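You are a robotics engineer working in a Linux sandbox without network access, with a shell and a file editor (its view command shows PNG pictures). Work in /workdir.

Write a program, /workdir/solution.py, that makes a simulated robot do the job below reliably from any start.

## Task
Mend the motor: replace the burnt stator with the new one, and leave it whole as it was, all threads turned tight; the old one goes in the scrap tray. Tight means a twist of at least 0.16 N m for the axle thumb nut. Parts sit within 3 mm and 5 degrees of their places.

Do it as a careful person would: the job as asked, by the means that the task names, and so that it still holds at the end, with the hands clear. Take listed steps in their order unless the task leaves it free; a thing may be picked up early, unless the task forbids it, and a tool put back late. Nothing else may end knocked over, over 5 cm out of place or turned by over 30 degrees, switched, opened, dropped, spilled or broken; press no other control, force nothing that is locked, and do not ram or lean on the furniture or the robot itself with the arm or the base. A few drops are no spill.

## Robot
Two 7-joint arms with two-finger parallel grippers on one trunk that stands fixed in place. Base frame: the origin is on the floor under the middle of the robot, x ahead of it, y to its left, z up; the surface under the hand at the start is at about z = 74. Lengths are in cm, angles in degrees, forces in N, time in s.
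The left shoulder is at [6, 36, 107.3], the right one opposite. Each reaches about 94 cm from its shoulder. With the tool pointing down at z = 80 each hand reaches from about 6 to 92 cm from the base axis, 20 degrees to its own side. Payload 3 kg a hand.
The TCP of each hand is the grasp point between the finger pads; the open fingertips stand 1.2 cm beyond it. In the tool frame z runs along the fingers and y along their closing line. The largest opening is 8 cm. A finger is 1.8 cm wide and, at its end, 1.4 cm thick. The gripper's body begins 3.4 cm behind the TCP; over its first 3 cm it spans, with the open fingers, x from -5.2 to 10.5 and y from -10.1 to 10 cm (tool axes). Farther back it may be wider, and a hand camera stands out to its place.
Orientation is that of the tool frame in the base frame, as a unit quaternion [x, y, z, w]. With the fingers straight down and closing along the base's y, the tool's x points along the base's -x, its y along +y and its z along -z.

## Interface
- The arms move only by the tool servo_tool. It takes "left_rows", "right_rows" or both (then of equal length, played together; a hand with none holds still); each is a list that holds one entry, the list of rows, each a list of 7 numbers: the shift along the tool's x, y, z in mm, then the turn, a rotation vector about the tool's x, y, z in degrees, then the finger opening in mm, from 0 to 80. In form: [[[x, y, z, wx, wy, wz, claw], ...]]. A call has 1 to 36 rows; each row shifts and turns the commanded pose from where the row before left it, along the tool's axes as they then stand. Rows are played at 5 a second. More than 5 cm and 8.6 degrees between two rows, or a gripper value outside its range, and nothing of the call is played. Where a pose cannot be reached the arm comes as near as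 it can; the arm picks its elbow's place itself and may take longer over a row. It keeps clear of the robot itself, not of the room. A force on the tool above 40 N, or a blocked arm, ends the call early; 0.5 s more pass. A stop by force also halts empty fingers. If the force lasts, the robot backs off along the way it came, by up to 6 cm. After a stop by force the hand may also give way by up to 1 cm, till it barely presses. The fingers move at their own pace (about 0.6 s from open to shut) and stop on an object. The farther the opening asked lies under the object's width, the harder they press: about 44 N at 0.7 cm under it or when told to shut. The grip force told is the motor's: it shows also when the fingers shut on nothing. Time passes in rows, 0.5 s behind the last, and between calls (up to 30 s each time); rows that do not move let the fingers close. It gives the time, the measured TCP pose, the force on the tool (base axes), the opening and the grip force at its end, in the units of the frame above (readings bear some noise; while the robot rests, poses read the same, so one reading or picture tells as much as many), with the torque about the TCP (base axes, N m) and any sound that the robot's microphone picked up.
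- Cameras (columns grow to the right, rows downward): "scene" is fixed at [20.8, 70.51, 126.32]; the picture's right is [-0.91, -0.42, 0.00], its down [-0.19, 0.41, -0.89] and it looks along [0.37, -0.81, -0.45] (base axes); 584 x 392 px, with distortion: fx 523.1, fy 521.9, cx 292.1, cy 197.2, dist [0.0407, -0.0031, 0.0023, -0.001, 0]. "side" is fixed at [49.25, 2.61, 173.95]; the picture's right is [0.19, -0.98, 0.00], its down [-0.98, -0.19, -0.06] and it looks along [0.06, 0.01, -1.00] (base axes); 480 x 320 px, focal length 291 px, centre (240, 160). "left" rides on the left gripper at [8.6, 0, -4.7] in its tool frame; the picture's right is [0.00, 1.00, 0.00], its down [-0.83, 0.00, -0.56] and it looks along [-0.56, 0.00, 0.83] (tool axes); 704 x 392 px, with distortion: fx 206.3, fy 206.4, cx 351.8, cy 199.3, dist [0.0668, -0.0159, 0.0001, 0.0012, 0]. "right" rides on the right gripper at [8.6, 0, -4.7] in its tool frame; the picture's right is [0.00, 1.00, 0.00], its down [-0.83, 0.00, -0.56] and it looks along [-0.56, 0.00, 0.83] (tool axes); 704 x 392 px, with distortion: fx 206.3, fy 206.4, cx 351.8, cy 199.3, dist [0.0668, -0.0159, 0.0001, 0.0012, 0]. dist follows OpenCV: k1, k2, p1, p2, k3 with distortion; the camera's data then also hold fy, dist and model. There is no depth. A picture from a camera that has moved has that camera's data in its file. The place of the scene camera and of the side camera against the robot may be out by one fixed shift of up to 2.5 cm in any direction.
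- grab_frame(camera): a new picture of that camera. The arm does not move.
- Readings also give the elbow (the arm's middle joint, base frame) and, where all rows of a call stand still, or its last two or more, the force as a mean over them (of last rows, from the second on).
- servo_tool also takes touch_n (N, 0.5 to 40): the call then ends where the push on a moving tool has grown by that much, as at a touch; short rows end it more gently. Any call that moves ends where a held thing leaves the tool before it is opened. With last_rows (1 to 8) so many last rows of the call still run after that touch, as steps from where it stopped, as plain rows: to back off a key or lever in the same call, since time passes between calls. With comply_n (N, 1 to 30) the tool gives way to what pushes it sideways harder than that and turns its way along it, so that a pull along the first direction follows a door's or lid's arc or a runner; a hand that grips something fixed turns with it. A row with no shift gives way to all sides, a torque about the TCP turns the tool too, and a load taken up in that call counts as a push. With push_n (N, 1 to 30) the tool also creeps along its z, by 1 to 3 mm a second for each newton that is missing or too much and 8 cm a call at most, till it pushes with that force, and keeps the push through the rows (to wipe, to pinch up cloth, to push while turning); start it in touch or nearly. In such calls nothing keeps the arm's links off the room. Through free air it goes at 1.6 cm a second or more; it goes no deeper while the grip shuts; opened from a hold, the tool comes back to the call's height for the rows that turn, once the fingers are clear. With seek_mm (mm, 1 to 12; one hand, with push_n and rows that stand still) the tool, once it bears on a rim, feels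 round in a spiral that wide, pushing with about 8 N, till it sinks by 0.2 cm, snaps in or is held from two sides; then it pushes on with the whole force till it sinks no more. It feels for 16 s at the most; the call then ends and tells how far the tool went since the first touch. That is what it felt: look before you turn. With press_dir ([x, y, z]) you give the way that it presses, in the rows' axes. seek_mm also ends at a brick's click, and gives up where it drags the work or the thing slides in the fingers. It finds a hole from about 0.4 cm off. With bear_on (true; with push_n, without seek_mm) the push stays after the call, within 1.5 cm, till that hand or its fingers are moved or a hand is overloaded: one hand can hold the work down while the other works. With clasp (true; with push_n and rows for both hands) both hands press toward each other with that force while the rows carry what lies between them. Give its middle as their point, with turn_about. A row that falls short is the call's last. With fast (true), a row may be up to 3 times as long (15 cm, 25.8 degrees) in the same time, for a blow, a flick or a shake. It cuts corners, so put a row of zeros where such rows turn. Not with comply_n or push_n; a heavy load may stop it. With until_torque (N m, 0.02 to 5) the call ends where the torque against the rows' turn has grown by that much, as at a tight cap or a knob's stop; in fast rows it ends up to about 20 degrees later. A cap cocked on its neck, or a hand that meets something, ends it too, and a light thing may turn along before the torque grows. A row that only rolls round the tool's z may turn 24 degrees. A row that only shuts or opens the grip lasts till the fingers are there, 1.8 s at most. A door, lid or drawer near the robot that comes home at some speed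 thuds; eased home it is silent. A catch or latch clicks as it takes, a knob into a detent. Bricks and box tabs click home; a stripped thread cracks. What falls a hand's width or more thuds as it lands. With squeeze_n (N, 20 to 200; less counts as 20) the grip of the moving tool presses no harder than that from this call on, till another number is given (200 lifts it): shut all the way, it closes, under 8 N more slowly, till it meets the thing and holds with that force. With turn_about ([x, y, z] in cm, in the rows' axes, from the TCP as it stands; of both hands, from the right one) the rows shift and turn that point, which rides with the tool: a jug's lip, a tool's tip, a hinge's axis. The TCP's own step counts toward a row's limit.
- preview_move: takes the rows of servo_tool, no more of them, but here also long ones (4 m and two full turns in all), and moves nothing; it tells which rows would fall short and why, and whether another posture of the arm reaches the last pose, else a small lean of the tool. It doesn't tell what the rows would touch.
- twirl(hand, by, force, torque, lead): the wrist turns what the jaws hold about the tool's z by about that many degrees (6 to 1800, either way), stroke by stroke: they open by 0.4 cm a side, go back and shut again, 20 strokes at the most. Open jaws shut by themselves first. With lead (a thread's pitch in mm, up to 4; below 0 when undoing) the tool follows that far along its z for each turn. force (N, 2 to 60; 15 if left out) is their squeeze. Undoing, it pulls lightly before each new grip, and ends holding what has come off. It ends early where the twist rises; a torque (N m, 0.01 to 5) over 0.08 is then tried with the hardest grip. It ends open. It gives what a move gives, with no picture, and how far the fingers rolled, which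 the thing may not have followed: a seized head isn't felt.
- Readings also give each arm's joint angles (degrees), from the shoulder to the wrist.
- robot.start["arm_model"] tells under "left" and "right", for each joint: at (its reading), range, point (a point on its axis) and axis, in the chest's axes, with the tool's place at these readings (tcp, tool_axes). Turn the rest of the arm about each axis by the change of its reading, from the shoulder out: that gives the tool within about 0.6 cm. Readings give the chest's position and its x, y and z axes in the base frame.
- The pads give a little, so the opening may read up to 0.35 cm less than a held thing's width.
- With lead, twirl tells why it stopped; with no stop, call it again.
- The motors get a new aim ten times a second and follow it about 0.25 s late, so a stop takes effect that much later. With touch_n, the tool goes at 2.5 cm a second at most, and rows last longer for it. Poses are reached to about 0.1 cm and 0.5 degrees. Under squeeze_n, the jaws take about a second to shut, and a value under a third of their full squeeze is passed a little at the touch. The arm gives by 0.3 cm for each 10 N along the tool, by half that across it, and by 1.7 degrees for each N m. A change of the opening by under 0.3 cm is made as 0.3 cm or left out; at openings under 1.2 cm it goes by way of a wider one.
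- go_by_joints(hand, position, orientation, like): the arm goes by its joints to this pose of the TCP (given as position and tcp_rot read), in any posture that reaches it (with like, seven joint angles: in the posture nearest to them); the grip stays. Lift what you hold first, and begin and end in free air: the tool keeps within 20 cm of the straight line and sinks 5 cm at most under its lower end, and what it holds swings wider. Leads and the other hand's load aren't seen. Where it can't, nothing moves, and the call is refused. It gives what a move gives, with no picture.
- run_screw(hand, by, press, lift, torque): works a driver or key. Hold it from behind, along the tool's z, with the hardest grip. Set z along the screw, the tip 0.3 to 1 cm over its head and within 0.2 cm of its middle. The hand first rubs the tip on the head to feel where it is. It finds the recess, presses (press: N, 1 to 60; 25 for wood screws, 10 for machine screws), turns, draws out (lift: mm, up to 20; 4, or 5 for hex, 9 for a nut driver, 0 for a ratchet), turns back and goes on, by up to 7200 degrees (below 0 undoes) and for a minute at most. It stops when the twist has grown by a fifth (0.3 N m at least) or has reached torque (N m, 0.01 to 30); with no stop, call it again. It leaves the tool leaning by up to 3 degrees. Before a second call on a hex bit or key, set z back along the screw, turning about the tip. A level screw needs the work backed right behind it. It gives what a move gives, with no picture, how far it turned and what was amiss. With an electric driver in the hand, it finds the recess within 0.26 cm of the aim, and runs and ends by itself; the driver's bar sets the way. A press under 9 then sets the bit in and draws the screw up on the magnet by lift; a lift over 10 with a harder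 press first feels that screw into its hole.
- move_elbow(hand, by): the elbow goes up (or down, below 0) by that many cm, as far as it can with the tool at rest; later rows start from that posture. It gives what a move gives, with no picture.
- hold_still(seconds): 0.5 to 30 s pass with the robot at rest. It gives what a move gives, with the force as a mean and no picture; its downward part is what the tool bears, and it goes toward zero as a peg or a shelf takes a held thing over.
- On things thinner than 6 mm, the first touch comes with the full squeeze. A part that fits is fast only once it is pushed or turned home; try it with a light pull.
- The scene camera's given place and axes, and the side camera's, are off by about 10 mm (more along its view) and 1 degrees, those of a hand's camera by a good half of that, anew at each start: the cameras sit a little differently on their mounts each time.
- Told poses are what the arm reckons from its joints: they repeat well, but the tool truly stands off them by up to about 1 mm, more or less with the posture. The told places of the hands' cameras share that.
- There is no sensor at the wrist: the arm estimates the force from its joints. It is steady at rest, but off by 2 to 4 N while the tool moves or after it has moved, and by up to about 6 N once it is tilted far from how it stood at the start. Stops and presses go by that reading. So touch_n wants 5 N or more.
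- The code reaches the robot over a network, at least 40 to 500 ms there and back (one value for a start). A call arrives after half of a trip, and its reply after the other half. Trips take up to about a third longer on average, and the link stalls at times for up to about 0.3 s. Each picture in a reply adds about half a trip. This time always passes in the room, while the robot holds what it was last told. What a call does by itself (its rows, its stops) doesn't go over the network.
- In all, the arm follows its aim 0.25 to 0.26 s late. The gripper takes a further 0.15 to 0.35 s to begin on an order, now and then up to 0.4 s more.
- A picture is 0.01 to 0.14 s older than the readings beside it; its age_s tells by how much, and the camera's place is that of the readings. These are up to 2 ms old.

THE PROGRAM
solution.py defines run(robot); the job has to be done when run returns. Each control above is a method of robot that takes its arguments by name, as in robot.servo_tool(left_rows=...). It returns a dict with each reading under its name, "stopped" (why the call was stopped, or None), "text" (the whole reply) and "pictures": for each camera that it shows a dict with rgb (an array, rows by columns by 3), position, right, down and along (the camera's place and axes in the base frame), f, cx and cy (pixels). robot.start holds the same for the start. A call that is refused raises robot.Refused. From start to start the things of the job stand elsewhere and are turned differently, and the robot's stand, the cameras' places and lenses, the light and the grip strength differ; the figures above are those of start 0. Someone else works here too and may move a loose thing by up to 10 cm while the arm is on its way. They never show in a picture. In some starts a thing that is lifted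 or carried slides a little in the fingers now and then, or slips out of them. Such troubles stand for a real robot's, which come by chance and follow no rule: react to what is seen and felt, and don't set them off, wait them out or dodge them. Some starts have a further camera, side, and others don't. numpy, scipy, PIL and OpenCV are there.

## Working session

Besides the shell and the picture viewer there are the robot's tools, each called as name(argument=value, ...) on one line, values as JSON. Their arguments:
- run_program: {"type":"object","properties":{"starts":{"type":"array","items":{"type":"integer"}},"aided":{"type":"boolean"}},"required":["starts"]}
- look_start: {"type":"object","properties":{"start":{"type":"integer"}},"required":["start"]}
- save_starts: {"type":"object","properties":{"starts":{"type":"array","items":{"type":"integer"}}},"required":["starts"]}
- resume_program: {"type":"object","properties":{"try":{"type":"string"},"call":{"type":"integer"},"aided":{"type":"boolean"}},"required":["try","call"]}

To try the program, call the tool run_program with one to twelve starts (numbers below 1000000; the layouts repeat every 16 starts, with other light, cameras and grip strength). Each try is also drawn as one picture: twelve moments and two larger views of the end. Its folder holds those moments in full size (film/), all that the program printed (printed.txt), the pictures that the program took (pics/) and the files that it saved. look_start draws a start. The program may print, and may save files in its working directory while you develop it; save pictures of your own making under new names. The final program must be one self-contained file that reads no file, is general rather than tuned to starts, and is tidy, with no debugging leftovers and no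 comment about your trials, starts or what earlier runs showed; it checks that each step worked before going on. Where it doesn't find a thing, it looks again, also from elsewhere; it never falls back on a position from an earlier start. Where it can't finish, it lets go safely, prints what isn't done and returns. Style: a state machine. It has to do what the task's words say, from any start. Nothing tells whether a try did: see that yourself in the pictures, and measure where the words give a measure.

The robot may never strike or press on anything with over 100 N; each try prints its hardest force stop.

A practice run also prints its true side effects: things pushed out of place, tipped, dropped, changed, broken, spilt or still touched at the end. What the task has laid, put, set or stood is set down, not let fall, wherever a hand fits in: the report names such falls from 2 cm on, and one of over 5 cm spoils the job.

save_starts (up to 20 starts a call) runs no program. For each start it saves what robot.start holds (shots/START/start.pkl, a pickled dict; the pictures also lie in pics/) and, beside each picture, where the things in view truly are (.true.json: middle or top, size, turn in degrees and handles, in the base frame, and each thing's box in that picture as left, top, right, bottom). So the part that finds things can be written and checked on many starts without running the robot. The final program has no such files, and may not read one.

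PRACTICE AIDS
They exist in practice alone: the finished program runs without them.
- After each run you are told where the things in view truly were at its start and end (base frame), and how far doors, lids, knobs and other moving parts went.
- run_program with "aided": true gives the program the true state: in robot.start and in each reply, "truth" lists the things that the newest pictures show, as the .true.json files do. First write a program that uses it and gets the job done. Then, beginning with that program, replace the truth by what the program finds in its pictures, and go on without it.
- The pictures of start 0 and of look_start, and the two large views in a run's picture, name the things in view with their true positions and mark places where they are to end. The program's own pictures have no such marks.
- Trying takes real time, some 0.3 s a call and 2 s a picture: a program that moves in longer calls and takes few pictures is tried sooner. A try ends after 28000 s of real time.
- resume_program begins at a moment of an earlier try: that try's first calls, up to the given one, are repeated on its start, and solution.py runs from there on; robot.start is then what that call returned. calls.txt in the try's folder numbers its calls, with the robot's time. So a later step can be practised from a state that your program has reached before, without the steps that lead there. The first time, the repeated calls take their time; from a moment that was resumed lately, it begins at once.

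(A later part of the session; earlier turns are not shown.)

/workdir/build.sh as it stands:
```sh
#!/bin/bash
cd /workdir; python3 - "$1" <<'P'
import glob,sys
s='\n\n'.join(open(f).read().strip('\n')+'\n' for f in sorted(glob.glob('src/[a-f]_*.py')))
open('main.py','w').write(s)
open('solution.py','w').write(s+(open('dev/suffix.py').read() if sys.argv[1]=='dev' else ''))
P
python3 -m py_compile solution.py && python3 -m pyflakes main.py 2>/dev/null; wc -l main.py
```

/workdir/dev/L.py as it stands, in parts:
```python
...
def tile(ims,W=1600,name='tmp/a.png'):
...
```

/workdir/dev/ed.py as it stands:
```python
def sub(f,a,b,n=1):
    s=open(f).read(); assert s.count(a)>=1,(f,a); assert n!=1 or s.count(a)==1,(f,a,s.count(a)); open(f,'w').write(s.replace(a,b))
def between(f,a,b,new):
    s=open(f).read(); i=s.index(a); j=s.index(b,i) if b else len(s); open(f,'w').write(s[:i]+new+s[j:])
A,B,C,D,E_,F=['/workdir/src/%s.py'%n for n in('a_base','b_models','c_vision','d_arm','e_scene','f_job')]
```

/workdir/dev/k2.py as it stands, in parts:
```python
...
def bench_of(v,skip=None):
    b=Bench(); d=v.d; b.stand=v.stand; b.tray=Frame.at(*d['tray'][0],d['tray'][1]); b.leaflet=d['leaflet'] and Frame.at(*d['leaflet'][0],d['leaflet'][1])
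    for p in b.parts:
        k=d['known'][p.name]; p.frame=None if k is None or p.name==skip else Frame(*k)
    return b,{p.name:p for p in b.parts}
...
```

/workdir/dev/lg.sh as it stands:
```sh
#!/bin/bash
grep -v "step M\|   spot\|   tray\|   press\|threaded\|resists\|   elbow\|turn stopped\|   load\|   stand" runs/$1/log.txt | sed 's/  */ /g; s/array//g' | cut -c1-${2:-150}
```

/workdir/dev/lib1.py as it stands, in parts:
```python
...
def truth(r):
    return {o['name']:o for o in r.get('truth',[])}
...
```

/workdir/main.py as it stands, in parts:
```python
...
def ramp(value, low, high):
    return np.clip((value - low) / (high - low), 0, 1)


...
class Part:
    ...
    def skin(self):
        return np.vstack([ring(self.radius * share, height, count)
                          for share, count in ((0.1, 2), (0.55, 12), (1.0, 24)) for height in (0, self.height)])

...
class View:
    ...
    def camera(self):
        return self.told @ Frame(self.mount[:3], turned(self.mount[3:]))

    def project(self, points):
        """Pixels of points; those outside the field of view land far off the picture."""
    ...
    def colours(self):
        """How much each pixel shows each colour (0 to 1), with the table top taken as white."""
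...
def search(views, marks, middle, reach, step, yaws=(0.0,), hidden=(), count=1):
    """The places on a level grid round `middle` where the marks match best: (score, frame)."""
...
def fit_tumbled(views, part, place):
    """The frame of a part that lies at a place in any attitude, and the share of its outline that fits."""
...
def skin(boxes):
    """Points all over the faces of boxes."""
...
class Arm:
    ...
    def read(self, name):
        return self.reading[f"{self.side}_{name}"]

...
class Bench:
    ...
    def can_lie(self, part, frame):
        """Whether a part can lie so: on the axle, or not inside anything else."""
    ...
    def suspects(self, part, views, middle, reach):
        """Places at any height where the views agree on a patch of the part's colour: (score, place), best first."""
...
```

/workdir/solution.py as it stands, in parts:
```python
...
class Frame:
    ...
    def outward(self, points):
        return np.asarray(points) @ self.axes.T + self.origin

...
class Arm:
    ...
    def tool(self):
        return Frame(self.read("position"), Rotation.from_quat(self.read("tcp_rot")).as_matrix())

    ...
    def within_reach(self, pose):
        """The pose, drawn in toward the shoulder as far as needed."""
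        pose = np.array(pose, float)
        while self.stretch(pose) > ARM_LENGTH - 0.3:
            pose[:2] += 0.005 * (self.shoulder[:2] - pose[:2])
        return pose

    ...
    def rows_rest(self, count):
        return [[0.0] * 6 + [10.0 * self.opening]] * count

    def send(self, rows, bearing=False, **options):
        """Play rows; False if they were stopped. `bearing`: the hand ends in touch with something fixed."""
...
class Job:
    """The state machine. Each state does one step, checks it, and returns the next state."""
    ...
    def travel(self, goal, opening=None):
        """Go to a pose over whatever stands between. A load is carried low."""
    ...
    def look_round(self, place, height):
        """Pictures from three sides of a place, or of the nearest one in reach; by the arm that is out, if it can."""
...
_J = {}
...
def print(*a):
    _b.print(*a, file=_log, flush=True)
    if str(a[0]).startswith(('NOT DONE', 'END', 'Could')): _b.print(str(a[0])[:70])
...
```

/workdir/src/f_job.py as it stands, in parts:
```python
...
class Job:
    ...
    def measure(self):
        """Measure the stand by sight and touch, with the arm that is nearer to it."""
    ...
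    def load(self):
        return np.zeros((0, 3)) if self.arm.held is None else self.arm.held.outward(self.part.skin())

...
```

```bash
cd /workdir && awk '/fit_on new stator/,/pick thumb nut/' runs/033_start124/log.txt | sed 's/  */ /g' | cut -c1-220; grep "   stand" runs/033_start124/log.txt runs/033_start140/log.txt| cut -c1-240; echo; grep "   load" runs/033_start154/log.txt runs/033_start140/log.txt | sed 's/  */ /g' | cut -c1-240; dev/lg.sh 033_start147 | grep -A6 -B3 Setback
```

```text
[221 t458] fit_on new stator
 load v224 True [-0.02 0. 1.43] -> [-0.09 0.01 1.43] turn -1.0 [ 80.62 -10.99 84.36] y-178.8 t0 T ([80.5, -11.0], 84.3, -89.0, 0) stand d [ 0.03 -0.01] 0.82 yaw -0 gap 4.61
 press seek [ 80.53 -10.99 80.55] under 5.06 ['uch: [-0.06, -0.01, 0.0]']
 press seek [ 80.55 -10.96 80.54] under 5.05 ['uch: [-0.02, -0.01, 0.0]']
 press seek [ 80.58 -10.98 80.54] under 5.05 [' touch: [0.08, 0.0, 0.0]']
Setback in 'fit_on' (new stator): it does not go over the axle
[239 t498] recover new stator
[240 t501] park new stator
 parking [ 64.46 -22.99 75.5 0. 0.29] 6.6
 spot v247 new stator [ 64.46 -22.98 74.06] y-179.8 t0 T ([64.4, -23.0], 74.0, -90.0, 0)
[247 t515] pick new stator
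 grasp [ 64.46 -22.98 75.46 0.17 0. ] 6.6 right
 spot v249 new stator [ 64.46 -22.99 74.06] y-179.7 t0 T ([64.4, -23.0], 74.0, -90.0, 0)
[254 t527] fit_on new stator
 load v257 True [0.02 0. 1.31] -> [0.06 0.04 1.31] turn -0.4 [ 80.52 -11.03 84.31] y-179.4 t0 T ([80.5, -11.1], 84.2, -90.0, 0) stand d [ 0.02 -0.01] 0.86 yaw 0 gap 4.63
 spot v263 new stator [ 80.55 -10.99 78.88] y179.7 t0 T ([80.5, -11.0], 78.8, -90.0, 0)
[263 t542] pick bell
 grasp [ 76.56 -30.92 75.76 -0.49 0. ] 7.6 right
 spot v267 bell [ 76.56 -30.95 74.06] y44.3 t0 T ([76.5, -30.9], 74.0, -76.0, 0)
[274 t561] fit_on bell
 load v277 True [-0.02 0. 1.69] -> [0.03 0.01 1.69] turn 0.4 [ 80.52 -10.86 84.37] y29.7 t0 T ([80.5, -10.9], 84.3, -90.0, 0) stand d [ 0.04 -0.01] 0.85 yaw -15 gap 5.59
 press seek [ 80.55 -10.99 81.04] under 5.29 ['touch: [0.0, 0.01, 0.01]']
 press seek [ 80.56 -10.97 81.01] under 5.26 ['ch: [-0.04, -0.01, -2.7]']
 press seek [ 80.57 -10.95 81.04] under 5.29 ['uch: [0.01, 0.01, -0.01]']
Setback in 'fit_on' (bell): it does not go over the axle
[298 t612] recover bell
[299 t615] park bell
 parking [ 64.58 -22.99 75.76 0. 0.23] 7.6
 spot v307 bell [ 64.64 -22.99 74.06] y42.5 t0 T ([64.6, -23.0], 74.0, -77.0, 0)
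[307 t629] pick bell
 grasp [ 64.64 -22.99 75.76 -2.48 0. ] 7.6 right
 spot v310 bell [ 64.62 -23. 74.06] y42.8 t0 T ([64.6, -23.0], 74.0, -77.0, 0)
[317 t645] fit_on bell
 load v320 True [0.02 0. 1.69] -> [ 0.09 -0. 1.69] turn 0.3 [ 80.56 -10.98 84.35] y29.5 t0 T ([80.6, -11.0], 84.2, -91.0, 0) stand d [ 0.03 -0.02] 0.87 yaw -15 gap 5.62
 press seek [ 80.54 -11.02 80.6 ] under 4.85 ['h: [-0.12, -0.03, -2.74]']
 press 30 [1.9, 1.2, 2.0] [ 80.58 -11.01 80.51] under 4.76 []
 spot v339 bell [ 80.51 -11. 78.9 ] y25.3 t0 T ([80.5, -11.0], 78.8, -92.0, 0)
[339 t677] pick collar
 grasp [64.57 -1.01 75.46 0.41 0. ] 3.62 right
 spot v342 collar [64.56 -1.02 74.06] y22.9 t0 T ([64.5, -1.0], 74.0, -67.0, 0)
[347 t692] fit_on collar
 load v350 True [-0.01 0. 1.4 ] -> [0. 0.04 1.4 ] turn 0.0 [ 80.55 -10.96 84.34] y0.1 t0 T ([80.5, -11.0], 84.3, -90.0, 0) stand d [ 0.04 -0. ] 0.82 yaw -22 gap 1.61
 spot v359 collar [ 80.54 -10.98 81.06] y0.1 t0 T ([80.5, -11.0], 81.1, -90.0, 0)
[359 t710] pick thumb nut
runs/033_start124/log.txt:   stand [ 80.54 -10.98  74.06] y0.1 t0 tray [82.03 13.01 74.  ] y-0.0 t0 leaflet [ 87.6  -20.1   74.06] y-2.0 t0 right [ 0.38  0.36  0.25  0.22  0.44 -0.03] range [-86, 119]
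runs/033_start140/log.txt:   stand [ 80.51 -11.03  74.02] y-0.0 t0 tray [81.98 12.9  74.02] y-0.2 t0 leaflet [ 87.4  -20.2   74.02] y-3.0 t0 right [ 0.17  0.01 -0.34  0.3  -0.13 -0.29] range [-86, 119]

runs/033_start154/log.txt: load v389 False [-0.04 0. 1.47] -> [-0.04 0. 1.47] turn 0.0 [75.37 3.98 84.42] y-180.0 t0 T ([75.4, 4.0], 83.9, -90.0, 0) stand d [ 0.03 -0.02] 0.75 yaw 30 gap 4.60
runs/033_start154/log.txt: load v430 True [-0.03 0. 1.41] -> [0.07 0.02 1.41] turn -0.2 [75.35 3.96 84.34] y-179.8 t0 T ([75.5, 4.0], 84.3, -90.0, 0) stand d [0.02 0. ] 0.74 yaw 30 gap 4.60
runs/033_start154/log.txt: load v448 True [0.01 0. 1.67] -> [ 0.07 -0.01 1.67] turn -0.1 [75.31 3.97 84.34] y30.1 t0 T ([75.4, 4.0], 84.3, 90.0, 0) stand d [ 0.02 -0.02] 0.76 yaw 15 gap 5.59
runs/033_start154/log.txt: load v477 False [-0. 0. 1.42] -> [-0. 0. 1.42] turn 0.0 [75.43 4. 84.39] y0.1 t0 T ([75.5, 4.0], 83.9, -90.0, 1) stand d [0.01 0. ] 0.76 yaw 22 gap 1.56
runs/033_start154/log.txt: load v498 True [0.01 0. 1.41] -> [-0.03 0.01 1.41] turn 0.0 [75.49 4.02 84.33] y0.1 t0 T ([75.5, 4.0], 84.3, -90.0, 0) stand d [ 0.07 -0.01] 0.78 yaw 22 gap 1.60
runs/033_start154/log.txt: load v518 True [-0.03 0. 1.43] -> [-0.16 0.07 1.43] turn 0.0 [75.41 4.06 84.3 ] y10.4 t0 T ([75.5, 4.0], 84.3, -79.0, 0) stand d [-0.02 0.01] 0.80 yaw 78 gap 2.55
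runs/033_start140/log.txt: load v190 True [0.08 0. 1.39] -> [0.06 0.02 1.39] turn -0.6 [ 80.56 -11.04 84.39] y-179.6 t0 T ([80.6, -11.0], 84.3, -90.0, 0) stand d [0.04 0. ] 0.83 yaw 30 gap 4.62
runs/033_start140/log.txt: load v211 True [-0.01 0. 1.63] -> [0.01 0.04 1.63] turn 0.1 [ 80.45 -10.98 84.36] y29.9 t0 T ([80.5, -11.0], 84.3, -90.0, 0) stand d [0. 0.01] 0.82 yaw 15 gap 5.60
runs/033_start140/log.txt: load v240 True [-0.01 0. 1.42] -> [-0.08 0.01 1.42] turn 0.0 [ 80.53 -11. 84.37] y-0.1 t0 T ([80.5, -11.0], 84.4, -90.0, 0) stand d [ 0.04 -0.02] 0.82 yaw 22 gap 1.61
runs/033_start140/log.txt: load v257 True [0.02 0. 1.41] -> [ 0.04 -0.02 1.41] turn 0.0 [ 80.59 -11. 84.3 ] y6.3 t0 T ([80.5, -11.0], 84.2, -83.0, 1) stand d [ 0.02 -0. ] 0.79 yaw 119 gap 2.52
 grasp [ 49.44 -22.99 75.64 -0.5 0. ] 7.6 right
[171 t311] fit_on bell
 [172] stopped in row 7 (right hand): the held thing left the tool; the commanded pose is now the measured one 
Setback in 'fit_on' (bell): it slipped from the fingers
[172 t313] recover bell
[173 t314] find bell
 identify v183 bell at [ 57.89 -16. 76.44] -> [ 57.59 -16.11 73.94] y35.3 t0 T ([57.7, -16.1], 74.0, -85.0, 0)
[183 t327] pick bell
 grasp [ 57.59 -16.11 75.64 -9.75 0. ] 7.6 right
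[194 t344] fit_on bell
--
 grasp [ 51.44 -11.03 75.34 -0.56 0. ] 4.52 right
[243 t410] fit_on thumb nut
 [244] stopped in row 11 (right hand): the held thing left the tool; the commanded pose is now the measured one 
Setback in 'fit_on' (thumb nut): it slipped from the fingers
[244 t413] recover thumb nut
[245 t414] find thumb nut
 identify v256 thumb nut at [ 58.53 -11.26 75.24] -> [ 58.54 -11.13 73.94] y0.0 t0 T ([58.6, -11.1], 74.0, -142.0, 0)
[256 t429] pick thumb nut
 grasp [ 58.54 -11.13 75.56 7.51 -18. ] 4.52 right
[264 t446] park thumb nut
```

```bash
cd /workdir && cat dev/toss2.py; cat dev/k1.py | head -40; cat dev/m7.py
```

```text
# ======== toss harness: recovery test ========
import random
MOST_STEPS, MOST_SETBACKS = 400, 25
def toss(self, mode, rnd):
    arm, bench, part = self.arm, self.bench, self.part
    S = bench.stand.origin
    if mode == 'stand':
        ang = np.radians(rnd.choice([180, 180, 180, 130, 230, 90, 270]) + rnd.uniform(-20, 20)); d = rnd.uniform(0.3, 6.5)
        z = bench.table + AXLE_TOP + 1.4 + 1.5
        self.travel(np.array([S[0], S[1], z, np.clip(arm.pose[3], -90, 90), 0]))
        arm.move(np.array([*arm.pose[:4], 0]))
        u = np.array([np.cos(ang), np.sin(ang), 0, 0, 0])
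        arm.move(arm.pose + max(0, d - 2.5) * u)
        arm.opening = min(8, part.width + 2); arm.held = None
        arm.send(arm.rows_to(arm.pose + min(d, 2.5) * 1.6 * u, max(min(d, 2.5) / 2, 0.3)) + arm.rows_rest(3))
    else:
        pose, _ = self.plan_parking()
        yaw = rnd.choice([-80, -60, 60, 80]); lean = rnd.uniform(80, 88)
        h = {'rim': 5.5, 'flip': 8}[mode] + part.radius
        self.travel(np.array([pose[0] - 2, pose[1], bench.table + 14, yaw, 0]))
        try:
            arm.move(np.array([pose[0] - 2, pose[1], bench.table + 14, yaw, lean]))
            arm.feel(np.array([pose[0] - 2, pose[1], bench.table + h, yaw, lean]), 8, 1.0)
        except Trouble as e: print('   toss', e)
        arm.opening = min(8, part.width + 2); arm.held = None
        arm.send(arm.rows_rest(6), True)
        arm.move(np.array([*arm.pose[:2], bench.table + 16, *arm.pose[3:]])); arm.move(np.array([*arm.pose[:4], 0]))
    self.last_seen = arm.tool.origin
_lift = Job.lift
def lift(self):
    nxt = _lift(self)
    rnd = _J.setdefault('rnd', random.Random(int(self.arms[0].shoulder[2] * 1e4 + self.bench.stand.origin[0] * 1e5)))
    done = _J.setdefault('tossed', set())
    if self.part.name not in done and nxt != self.park and rnd.random() < 0.6:
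        done.add(self.part.name); mode = rnd.choice(['stand', 'stand', 'stand', 'flip'])
        print('TOSS', self.part.name, mode)
        toss(self, mode, rnd)
        raise Trouble('tossed')
    return nxt
Job.lift = lift
exec(open('dev/L.py').read())
def cases():
    out=[]
    for r in sorted(glob.glob('runs/022_*')):
        vs=[v for v in RUN(os.path.basename(r)) if v.state in('far','close')]
        for p in dict.fromkeys(v.part for v in vs):
            far=[v for v in vs if v.part==p and v.state=='far'][:3]; close=[v for v in vs if v.part==p and v.state=='close'][:3]
            T=[v.T[NAMES[p]] for v in far+close if NAMES[p] in v.T]
            if T and len(far)==3: out.append((r[-2:],p,far,close,T[-1]))
    return out
if __name__=='__main__':
    ims=[]
    for r,p,far,close,T in cases():
        if sys.argv[1] not in p: continue
        c=np.array(T['centre']); R=PARTS[p].radius*1.3+1.2
        for v in far[:1]+close:
            px=v.project(c); k=R*206/np.linalg.norm(c-v.camera.origin)*1.2
            M=np.array([[100/k,0,100-px[0]*100/k],[0,100/k,100-px[1]*100/k]])
            im=cv2.warpAffine(np.clip(v.image*200,0,255).astype(np.uint8)[...,::-1].copy(),M,(200,200),flags=cv2.INTER_CUBIC)
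            cv2.putText(im,'%s %d'%(r,T['tilt']),(2,14),0,.5,(0,255,0)); ims.append(im)
        ims+= [np.zeros((200,200,3),np.uint8)]*(3-len(close))
    tile(ims,name='tmp/%s.png'%sys.argv[1])
exec(open('dev/k2.py').read().split(chr(10)+"if __name__")[0])
from multiprocessing import Pool
cv2.setNumThreads(1)
C=pickle.load(open('tmp/id.pkl','rb'))
def one(c):
    r,n,p,at,fs,T,pos=c; vs=[RV(f) for f in fs]; b,P=bench_of(vs[0],p); part=P[p]
    f=b.identify(part,vs,at)
    if f is None: return 'MISS %s %d %s T%s'%(r,n,p,T) if pos else None
    mid=f.outward(part.skin()).mean(0)
    if not pos: return 'FALSE %s %d %s %s t%.0f'%(r,n,p,mid,f.tilt)
    if apart(mid,T[0])>.45 or min(abs(f.tilt-T[3]),abs(180-f.tilt-T[3]) if p in('collar','burnt stator') else 99)>15: return 'OFF %s %d %s %s t%.0f T%s'%(r,n,p,mid,f.tilt,T)
if __name__=='__main__':
    R=Pool(2).map(one,C,2); print(len(R),sum(c[-1] for c in C)); print(*[r for r in R if r],sep='\n')
```

```bash
cd /workdir && cat > dev/toss3.py <<'P'

# ======== toss harness: over the tray, pictures only ========
import random
_lift = Job.lift
def lift(self):
    nxt = _lift(self)
    arm, bench, part = self.arm, self.bench, self.part
    rnd = _J.setdefault('rnd', random.Random(int(self.arms[0].shoulder[2] * 1e4 + self.bench.stand.origin[0] * 1e5)))
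    if part.name != 'bell': return nxt
    p = bench.tray.outward((rnd.uniform(-4, 4), rnd.uniform(-5, 5), 0))
    self.travel(arm.within_reach(np.array([p[0], p[1], bench.table + 7, 0, 0])))
    arm.opening = 8; arm.held = None
    arm.send(arm.rows_rest(6), True)
    place = arm.tool.origin
    _J['state'] = 'far'; self.look_round(place, 16)
    _J['state'] = 'close'; self.look_round(np.array([*_J['spy'].truth['motor bell']['centre']]), 9)
    print('END', _J['spy'].truth['motor bell'])
    return None
Job.lift = lift
P
./build.sh dev; cat dev/toss3.py >> solution.py
```

```text
1649 main.py
```

run_program(starts=[10,26,42,3,9,0], aided=true)

```text
start 10: the program ran to its end; ended at 283 s after 147 calls; force stops 0; side effects: none; picture: runs/034_start10/film.png
truly, at the start (base frame, cm): new stator middle [66.3, -18.0, 74.7], turned 164.0 degrees; brass collar middle [75.5, 4.0, 81.5], turned -90.0 degrees; motor bell middle [75.5, 4.0, 79.9], turned -90.0 degrees; axle thumb nut middle [75.5, 4.0, 82.6], turned -90.0 degrees; burnt stator middle [75.5, 4.0, 79.5], turned -90.0 degrees; scrap tray top [65.4, 4.5, 74.4], turned 89.0 degrees; scrap tray middle [65.4, 4.5, 75.5], turned 89.0 degrees
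truly, at the end (base frame, cm): new stator middle [66.3, -18.0, 74.7], turned 164.0 degrees; brass collar middle [75.5, 22.0, 74.4], turned -142.0 degrees; motor bell middle [67.5, 6.3, 75.5], turned -78.0 degrees; axle thumb nut middle [63.5, 20.0, 74.6], turned -158.0 degrees; burnt stator middle [75.5, 4.0, 79.5], turned -90.0 degrees; scrap tray top [65.4, 4.5, 74.4], turned 89.0 degrees; scrap tray middle [65.4, 4.5, 75.5], turned 89.0 degrees; leaflet middle [95.7, -2.8, 87.3], turned -73.0 degrees
END
END calls 147 t 283 cpu 9

start 26: the program ran to its end; ended at 319 s after 151 calls; force stops 0; side effects: none; picture: runs/034_start26/film.png
truly, at the start (base frame, cm): new stator middle [66.3, -18.0, 74.7], turned 164.0 degrees; brass collar middle [75.5, 4.0, 81.5], turned -90.0 degrees; motor bell middle [75.5, 4.0, 79.9], turned -90.0 degrees; axle thumb nut middle [75.5, 4.0, 82.6], turned -90.0 degrees; burnt stator middle [75.5, 4.0, 79.5], turned -90.0 degrees; scrap tray top [65.4, 4.5, 74.4], turned 89.0 degrees; scrap tray middle [65.4, 4.5, 75.5], turned 89.0 degrees
truly, at the end (base frame, cm): new stator middle [66.3, -18.0, 74.7], turned 164.0 degrees; brass collar middle [75.5, 22.1, 74.4], turned -142.0 degrees; motor bell middle [65.1, 6.1, 75.5], turned -105.0 degrees; axle thumb nut middle [63.5, 20.1, 74.6], turned -157.0 degrees; burnt stator middle [75.5, 4.0, 79.5], turned -90.0 degrees; scrap tray top [65.4, 4.5, 74.4], turned 89.0 degrees; scrap tray middle [65.4, 4.5, 75.5], turned 89.0 degrees; leaflet middle [95.7, -2.8, 87.3], turned -73.0 degrees
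END
END calls 151 t 318 cpu 9

start 42: the program ran to its end; ended at 305 s after 166 calls; force stops 0; side effects: none; picture: runs/034_start42/film.png
truly, at the start (base frame, cm): new stator middle [66.3, -18.0, 74.7], turned 164.0 degrees; brass collar middle [75.5, 4.0, 81.5], turned -90.0 degrees; motor bell middle [75.5, 4.0, 79.9], turned -90.0 degrees; axle thumb nut middle [75.5, 4.0, 82.6], turned -90.0 degrees; burnt stator middle [75.5, 4.0, 79.5], turned -90.0 degrees; scrap tray top [65.4, 4.5, 74.4], turned 89.0 degrees; scrap tray middle [65.4, 4.5, 75.5], turned 89.0 degrees
truly, at the end (base frame, cm): new stator middle [66.3, -18.0, 74.7], turned 164.0 degrees; brass collar middle [75.4, 22.1, 74.4], turned -142.0 degrees; motor bell middle [67.0, 0.9, 76.8], turned -104.0 degrees; axle thumb nut middle [63.6, 20.0, 74.6], turned -157.0 degrees; burnt stator middle [75.5, 4.0, 79.5], turned -90.0 degrees; scrap tray top [65.4, 4.5, 74.4], turned 89.0 degrees; scrap tray middle [65.4, 4.5, 75.5], turned 89.0 degrees; leaflet middle [95.7, -2.8, 87.3], turned -73.0 degrees
END
END calls 166 t 305 cpu 13

start 3: the program ran to its end; ended at 232 s after 129 calls; force stops 0; side effects: none; picture: runs/034_start3/film.png
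truly, at the start (base frame, cm): new stator middle [70.8, -28.1, 74.7], turned 105.0 degrees; brass collar middle [65.5, -11.0, 81.5], turned -90.0 degrees; motor bell middle [65.5, -11.0, 79.9], turned -90.0 degrees; axle thumb nut middle [65.5, -11.0, 82.6], turned -90.0 degrees; burnt stator middle [65.5, -11.0, 79.5], turned -90.0 degrees; scrap tray top [67.0, 13.0, 74.4], turned -90.0 degrees; scrap tray middle [67.0, 13.0, 75.5], turned -90.0 degrees
truly, at the end (base frame, cm): new stator middle [70.8, -28.1, 74.7], turned 105.0 degrees; brass collar middle [77.5, -11.0, 74.4], turned -97.0 degrees; motor bell middle [67.2, 15.5, 75.5], turned -76.0 degrees; axle thumb nut middle [51.6, -11.0, 74.6], turned 158.0 degrees; burnt stator middle [65.5, -11.0, 79.5], turned -90.0 degrees; scrap tray top [67.0, 13.0, 74.4], turned -90.0 degrees; scrap tray middle [67.0, 13.0, 75.5], turned -90.0 degrees; leaflet middle [93.0, -19.6, 87.3], turned -99.0 degrees
END
END calls 129 t 232 cpu 8

start 9: the program ran to its end; ended at 233 s after 125 calls; force stops 0; side effects: none; picture: runs/034_start9/film.png
truly, at the start (base frame, cm): new stator middle [58.4, -15.5, 74.7], turned 78.0 degrees; brass collar middle [50.5, -11.0, 81.5], turned -90.0 degrees; motor bell middle [50.5, -11.0, 79.9], turned -90.0 degrees; axle thumb nut middle [50.5, -11.0, 82.6], turned -90.0 degrees; burnt stator middle [50.5, -11.0, 79.5], turned -90.0 degrees; scrap tray top [52.0, 13.0, 74.4], turned -90.0 degrees; scrap tray middle [52.0, 13.0, 75.5], turned -90.0 degrees; leaflet middle [79.7, -10.0, 87.3], turned -103.0 degrees
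truly, at the end (base frame, cm): new stator middle [58.4, -15.5, 74.7], turned 78.0 degrees; brass collar middle [50.6, -29.1, 74.4], turned -112.0 degrees; motor bell middle [54.6, 10.9, 76.6], turned -79.0 degrees; axle thumb nut middle [62.5, -5.0, 74.6], turned 157.0 degrees; burnt stator middle [50.5, -11.0, 79.5], turned -90.0 degrees; scrap tray top [52.0, 13.0, 74.4], turned -90.0 degrees; scrap tray middle [52.0, 13.0, 75.5], turned -90.0 degrees; leaflet middle [79.7, -10.0, 87.3], turned -103.0 degrees
END
END calls 125 t 232 cpu 6

start 0: the program ran to its end; ended at 320 s after 143 calls; force stops 0; side effects: none; picture: runs/034_start0/film.png
truly, at the start (base frame, cm): new stator middle [47.9, -11.1, 74.7], turned 106.0 degrees; brass collar middle [65.5, -1.0, 81.5], turned -90.0 degrees; motor bell middle [65.5, -1.0, 79.9], turned -90.0 degrees; axle thumb nut middle [65.5, -1.0, 82.6], turned -90.0 degrees; burnt stator middle [65.5, -1.0, 79.5], turned -90.0 degrees; scrap tray top [67.0, 23.0, 74.4], turned -90.0 degrees; scrap tray middle [67.0, 23.0, 75.5], turned -90.0 degrees
truly, at the end (base frame, cm): new stator middle [47.9, -11.1, 74.7], turned 106.0 degrees; brass collar middle [49.5, 9.1, 74.4], turned -68.0 degrees; motor bell middle [66.4, 12.9, 76.8], turned -4.0 degrees; axle thumb nut middle [51.6, -1.1, 74.6], turned 158.0 degrees; burnt stator middle [65.5, -1.0, 79.5], turned -90.0 degrees; scrap tray top [67.0, 23.0, 74.4], turned -90.0 degrees; scrap tray middle [67.0, 23.0, 75.5], turned -90.0 degrees; leaflet middle [91.5, 8.4, 87.3], turned -74.0 degrees
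END
END calls 143 t 319 cpu 9
```

```bash
cd /workdir && cat > dev/n7.py <<'P'
exec(open('dev/k2.py').read().split(chr(10)+"if __name__")[0])
def tcases():
    for r in sorted(glob.glob('runs/034_*')):
        fs=sorted(glob.glob(r+'/v*.pkl'))[-6:]; vs=[RV(f) for f in fs]
        far=[v for v in vs if v.state=='far']; close=[v for v in vs if v.state=='close']
        yield r[-8:],far,close,[v.T['motor bell'] for v in far+close if 'motor bell' in v.T][-1]
if __name__=='__main__':
    ims=[]
    for r,far,close,T in tcases():
        c=np.array(T['centre']); print(r,T); R=6.5
        for v in (far[:1]+close+close)[:4]:
            px=v.project(c); k=R*206/np.linalg.norm(c-v.camera.origin)*1.2
            M=np.array([[150/k,0,150-px[0]*150/k],[0,150/k,125-px[1]*150/k]])
            ims.append(cv2.warpAffine(np.clip(v.image*200,0,255).astype(np.uint8)[...,::-1].copy(),M,(300,250),flags=cv2.INTER_CUBIC))
    tile(ims,1200)
P
OMP_NUM_THREADS=1 python3 dev/n7.py
```

```text
4_start0 {'name': 'motor bell', 'centre': [66.4, 12.9, 76.8], 'size': [5.8, 5.6, 2.3], 'yaw': -4.0, 'tilt': 90, 'foot_top_z': [73.4, 80.2]}
_start10 {'name': 'motor bell', 'centre': [67.5, 6.3, 75.5], 'size': [5.8, 5.6, 2.3], 'yaw': -78.0, 'tilt': 180, 'foot_top_z': [74.4, 76.7]}
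_start26 {'name': 'motor bell', 'centre': [65.1, 6.1, 75.5], 'size': [5.8, 5.6, 2.3], 'yaw': -105.0, 'tilt': 0, 'foot_top_z': [74.4, 76.7]}
4_start3 {'name': 'motor bell', 'centre': [67.2, 15.5, 75.5], 'size': [5.8, 5.6, 2.3], 'yaw': -76.0, 'tilt': 0, 'foot_top_z': [74.4, 76.7]}
_start42 {'name': 'motor bell', 'centre': [67.0, 0.9, 76.8], 'size': [5.8, 5.6, 2.3], 'yaw': -104.0, 'tilt': 30, 'foot_top_z': [74.1, 79.5]}
4_start9 {'name': 'motor bell', 'centre': [54.6, 10.9, 76.6], 'size': [5.8, 5.6, 2.3], 'yaw': -79.0, 'tilt': 151, 'foot_top_z': [73.9, 79.2]}
```

View /workdir/tmp/a.png

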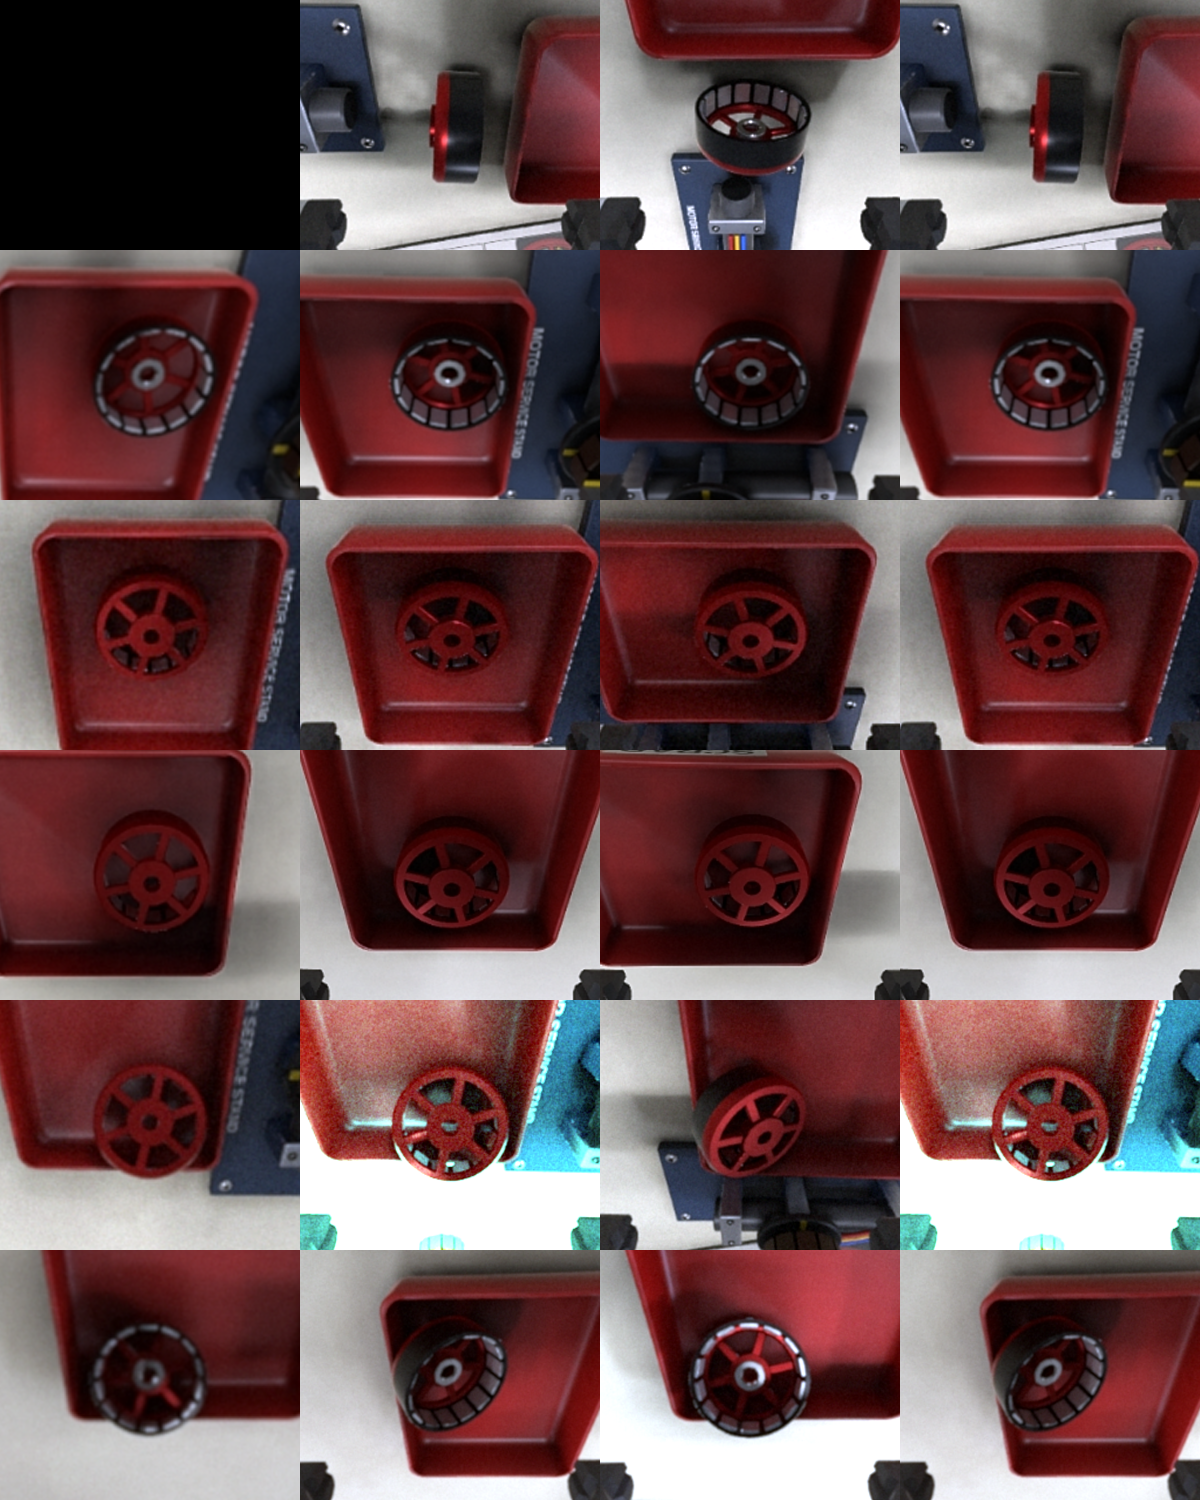

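```bash
cd /workdir && cat > dev/n8.py <<'P'
exec(open('dev/n7.py').read().split(chr(10)+"if __name__")[0])
rng=np.random.default_rng(0)
for r,far,close,T in tcases():
    b,P=bench_of(close[0],'bell'); part=P['bell']; c=np.array(T['centre'])
    print(r,T['tilt'],c,'suspects',[(round(float(s),2),np.round(p,1).tolist()) for s,p in b.suspects(part,far,c,8)[:3]])
    for k in range(3):
        p=c+rng.normal(0,0.6,3); f,sh=fit_tumbled(close,part,p); print('    fit',f.outward(part.skin()).mean(0)-c,'t%.0f'%f.tilt,'%.2f'%sh,b.can_lie(part,f))
P
OMP_NUM_THREADS=1 python3 dev/n8.py
python3 - <<'P'
import pickle,glob,numpy as np
np.set_printoptions(precision=3,suppress=True,linewidth=200)
for r in ('034_start42','033_start154','033_start124','033_start144'):
    out={'left':[],'right':[]}
    for f in sorted(glob.glob('/workdir/runs/%s/v*.pkl'%r))[:60]:
        d=pickle.load(open(f,'rb')); rgb=d['pic']['rgb'].astype(float)
        patch = rgb[20:235:4, 120:584:4].reshape(-1, 3)
        patch = patch[patch.max(axis=1) <= max(245, np.percentile(patch.max(axis=1), 20))]
        level = patch.sum(axis=1); w=np.median(patch[level >= np.median(level)], axis=0)
        out[d['side']].append((np.log(w[0]/w[1]),np.log(w[2]/w[1]),w[1]))
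    for s,o in out.items():
        if len(o)>2: print(r,s,len(o),*[np.percentile(np.array(o)[:,k],[0,10,50,90,100]) for k in range(3)])
P
```

```text
4_start0 90 [66.4 12.9 76.8] suspects [(0.58, [63.7, 18.6, 76.5]), (0.58, [63.7, 18.9, 76.9]), (0.58, [70.3, 18.9, 76.9])]
    fit [ 0.08  0.05 -0.11] t89 0.64 True
    fit [ 0.08 -1.77 -0.05] t93 0.52 True
    fit [ 0.07 -0.06 -0.01] t86 0.51 True
_start10 180 [67.5  6.3 75.5] suspects [(0.68, [61.8, 9.0, 76.1]), (0.68, [62.1, 9.0, 75.7]), (0.65, [68.4, 0.6, 77.3])]
    fit [-0.09 -0.09  0.22] t176 0.48 True
    fit [-0.06 -0.05 -0.08] t53 0.44 True
    fit [-0.03 -0.12  0.13] t177 0.51 True
_start26 0 [65.1  6.1 75.5] suspects [(0.61, [62.1, 9.1, 76.2]), (0.59, [68.7, 8.8, 77.4]), (0.59, [62.1, 9.1, 75.8])]
    fit [0.07 0.02 0.12] t1 0.81 True
    fit [0.07 0.01 0.12] t1 0.80 True
    fit [0.06 0.02 0.13] t1 0.80 True
4_start3 0 [67.2 15.5 75.5] suspects [(0.62, [70.2, 17.3, 76.9]), (0.62, [70.2, 8.9, 76.9]), (0.57, [69.0, 16.1, 78.5])]
    fit [-0.04  0.08  0.09] t1 0.84 True
    fit [-0.03  0.08  0.09] t1 0.85 True
    fit [-0.04  0.08  0.09] t1 0.85 True
_start42 30 [67.   0.9 76.8] suspects [(0.59, [68.5, 0.6, 77.3]), (0.6, [61.9, 0.3, 76.5]), (0.61, [68.8, 8.7, 76.9])]
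    fit [-0.04  0.13 -0.03] t29 0.70 True
    fit [ 1.21 -0.92  1.  ] t72 0.50 True
    fit [-0.03  0.14 -0.04] t30 0.71 True
4_start9 151 [54.6 10.9 76.6] suspects [(0.75, [48.6, 8.5, 76.1]), (0.7, [48.9, 8.5, 75.7]), (0.7, [48.6, 8.5, 76.5])]
    fit [0.12 0.24 0.41] t110 0.46 True
    fit [ 0.38 -0.06 -0.05] t85 0.44 True
    fit [0.12 0.01 0.06] t162 0.59 True
034_start42 left 16 [0.035 0.04  0.049 0.093 0.877] [-0.157 -0.155 -0.139 -0.113 -0.024] [ 42.  155.5 184.5 209.5 222. ]
034_start42 right 11 [0.034 0.036 0.041 0.048 0.063] [-0.161 -0.151 -0.143 -0.125 -0.117] [153. 154. 188. 195. 202.]
033_start154 left 49 [0.039 0.043 0.049 0.056 0.441] [-0.171 -0.161 -0.146 -0.113 -0.056] [ 74.  154.4 183.  201.2 222. ]
033_start154 right 11 [0.112 0.113 0.114 0.121 0.124] [-0.178 -0.172 -0.163 -0.154 -0.121] [140. 146. 166. 186. 192.]
033_start124 left 7 [0.045 0.05  0.058 0.061 0.065] [-0.169 -0.164 -0.148 -0.133 -0.129] [135.  141.  149.  169.8 174. ]
033_start124 right 42 [0.072 0.075 0.082 0.087 0.09 ] [-0.191 -0.168 -0.162 -0.154 -0.144] [121.  133.1 149.  159.9 177. ]
033_start144 left 6 [0.021 0.024 0.028 0.032 0.033] [-0.154 -0.146 -0.136 -0.131 -0.13 ] [147.  155.5 173.5 187.  188. ]
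033_start144 right 25 [0.028 0.031 0.035 0.039 0.04 ] [-0.163 -0.15  -0.139 -0.134 -0.128] [137.  146.4 170.  183.2 208. ]
```

```bash
cd /workdir && python3 - <<'P'
exec(open('dev/ed.py').read())
sub(C,'''        patch = patch[patch.max(axis=1) <= max(245, np.percentile(patch.max(axis=1), 20))]
''','''        for measure, most in ((lambda p: np.ptp(p, axis=1) / (p.max(axis=1) + 1), 0.4), (lambda p: p.max(axis=1), 245)):
            patch = patch[measure(patch) <= max(most, np.percentile(measure(patch), 20))]
''')
P
cat > dev/n9.py <<'P'
exec(open('dev/n7.py').read().split(chr(10)+"if __name__")[0])
ims=[]
def busy(v):
    r=np.log(v.image.mean(axis=2)+0.04)
    d=np.abs(cv2.GaussianBlur(r,(0,0),1.0)-cv2.GaussianBlur(r,(0,0),2.5))
    return ramp(cv2.GaussianBlur(d,(0,0),2.5),0.012,0.04)
for r,far,close,T in tcases():
    b,P=bench_of(close[0],'bell'); part=P['bell']; c=np.array(T['centre'])
    for v in far+close: v.colours['busy']=busy(v)
    blot=(("busy",1.0,part.blot[0][2]),("busy",-0.5,part.blot[1][2]))
    for vs in (far,close):
        res=[search(vs,blot,np.array([*b.tray.origin[:2],b.table+h]),4,0.3)[0] for h in (1.6,2.0,2.4,2.8,3.2)]
        s,f=max(res,key=lambda x:x[0]); print(r,T['tilt'],'%.2f'%s,f.origin-c)
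    for v in (far[:1]+close+close)[:4]:
        R=9; c=b.tray.origin; px=v.project(c); k=R*206/np.linalg.norm(c-v.camera.origin)*1.2
        M=np.array([[150/k,0,150-px[0]*150/k],[0,150/k,100-px[1]*150/k]])
        ims.append(cv2.warpAffine(np.dstack([v.colours['busy']*255]*2+[v.colours['red']*120]).astype(np.uint8),M,(300,200)))
tile(ims,1200)
P
OMP_NUM_THREADS=1 python3 dev/n9.py
```

```text
4_start0 90 0.60 [ 4.54 13.98  0.44]
4_start0 90 0.53 [ 4.54  6.18 -0.36]
_start10 180 0.78 [-0.81 -0.58  0.1 ]
_start10 180 0.81 [-0.21 -0.28  0.9 ]
_start26 0 0.78 [ 0.13 -0.03  0.16]
_start26 0 0.76 [-0.17 -0.33  0.16]
4_start3 0 0.77 [-0.   -0.69  0.12]
4_start3 0 0.81 [-0.   -0.09  1.32]
_start42 30 0.77 [-0.35 -0.19  0.37]
_start42 30 0.72 [-0.35  0.11  0.37]
4_start9 151 0.75 [1.3  5.91 0.61]
4_start9 151 0.76 [-0.5   0.21  0.21]
```

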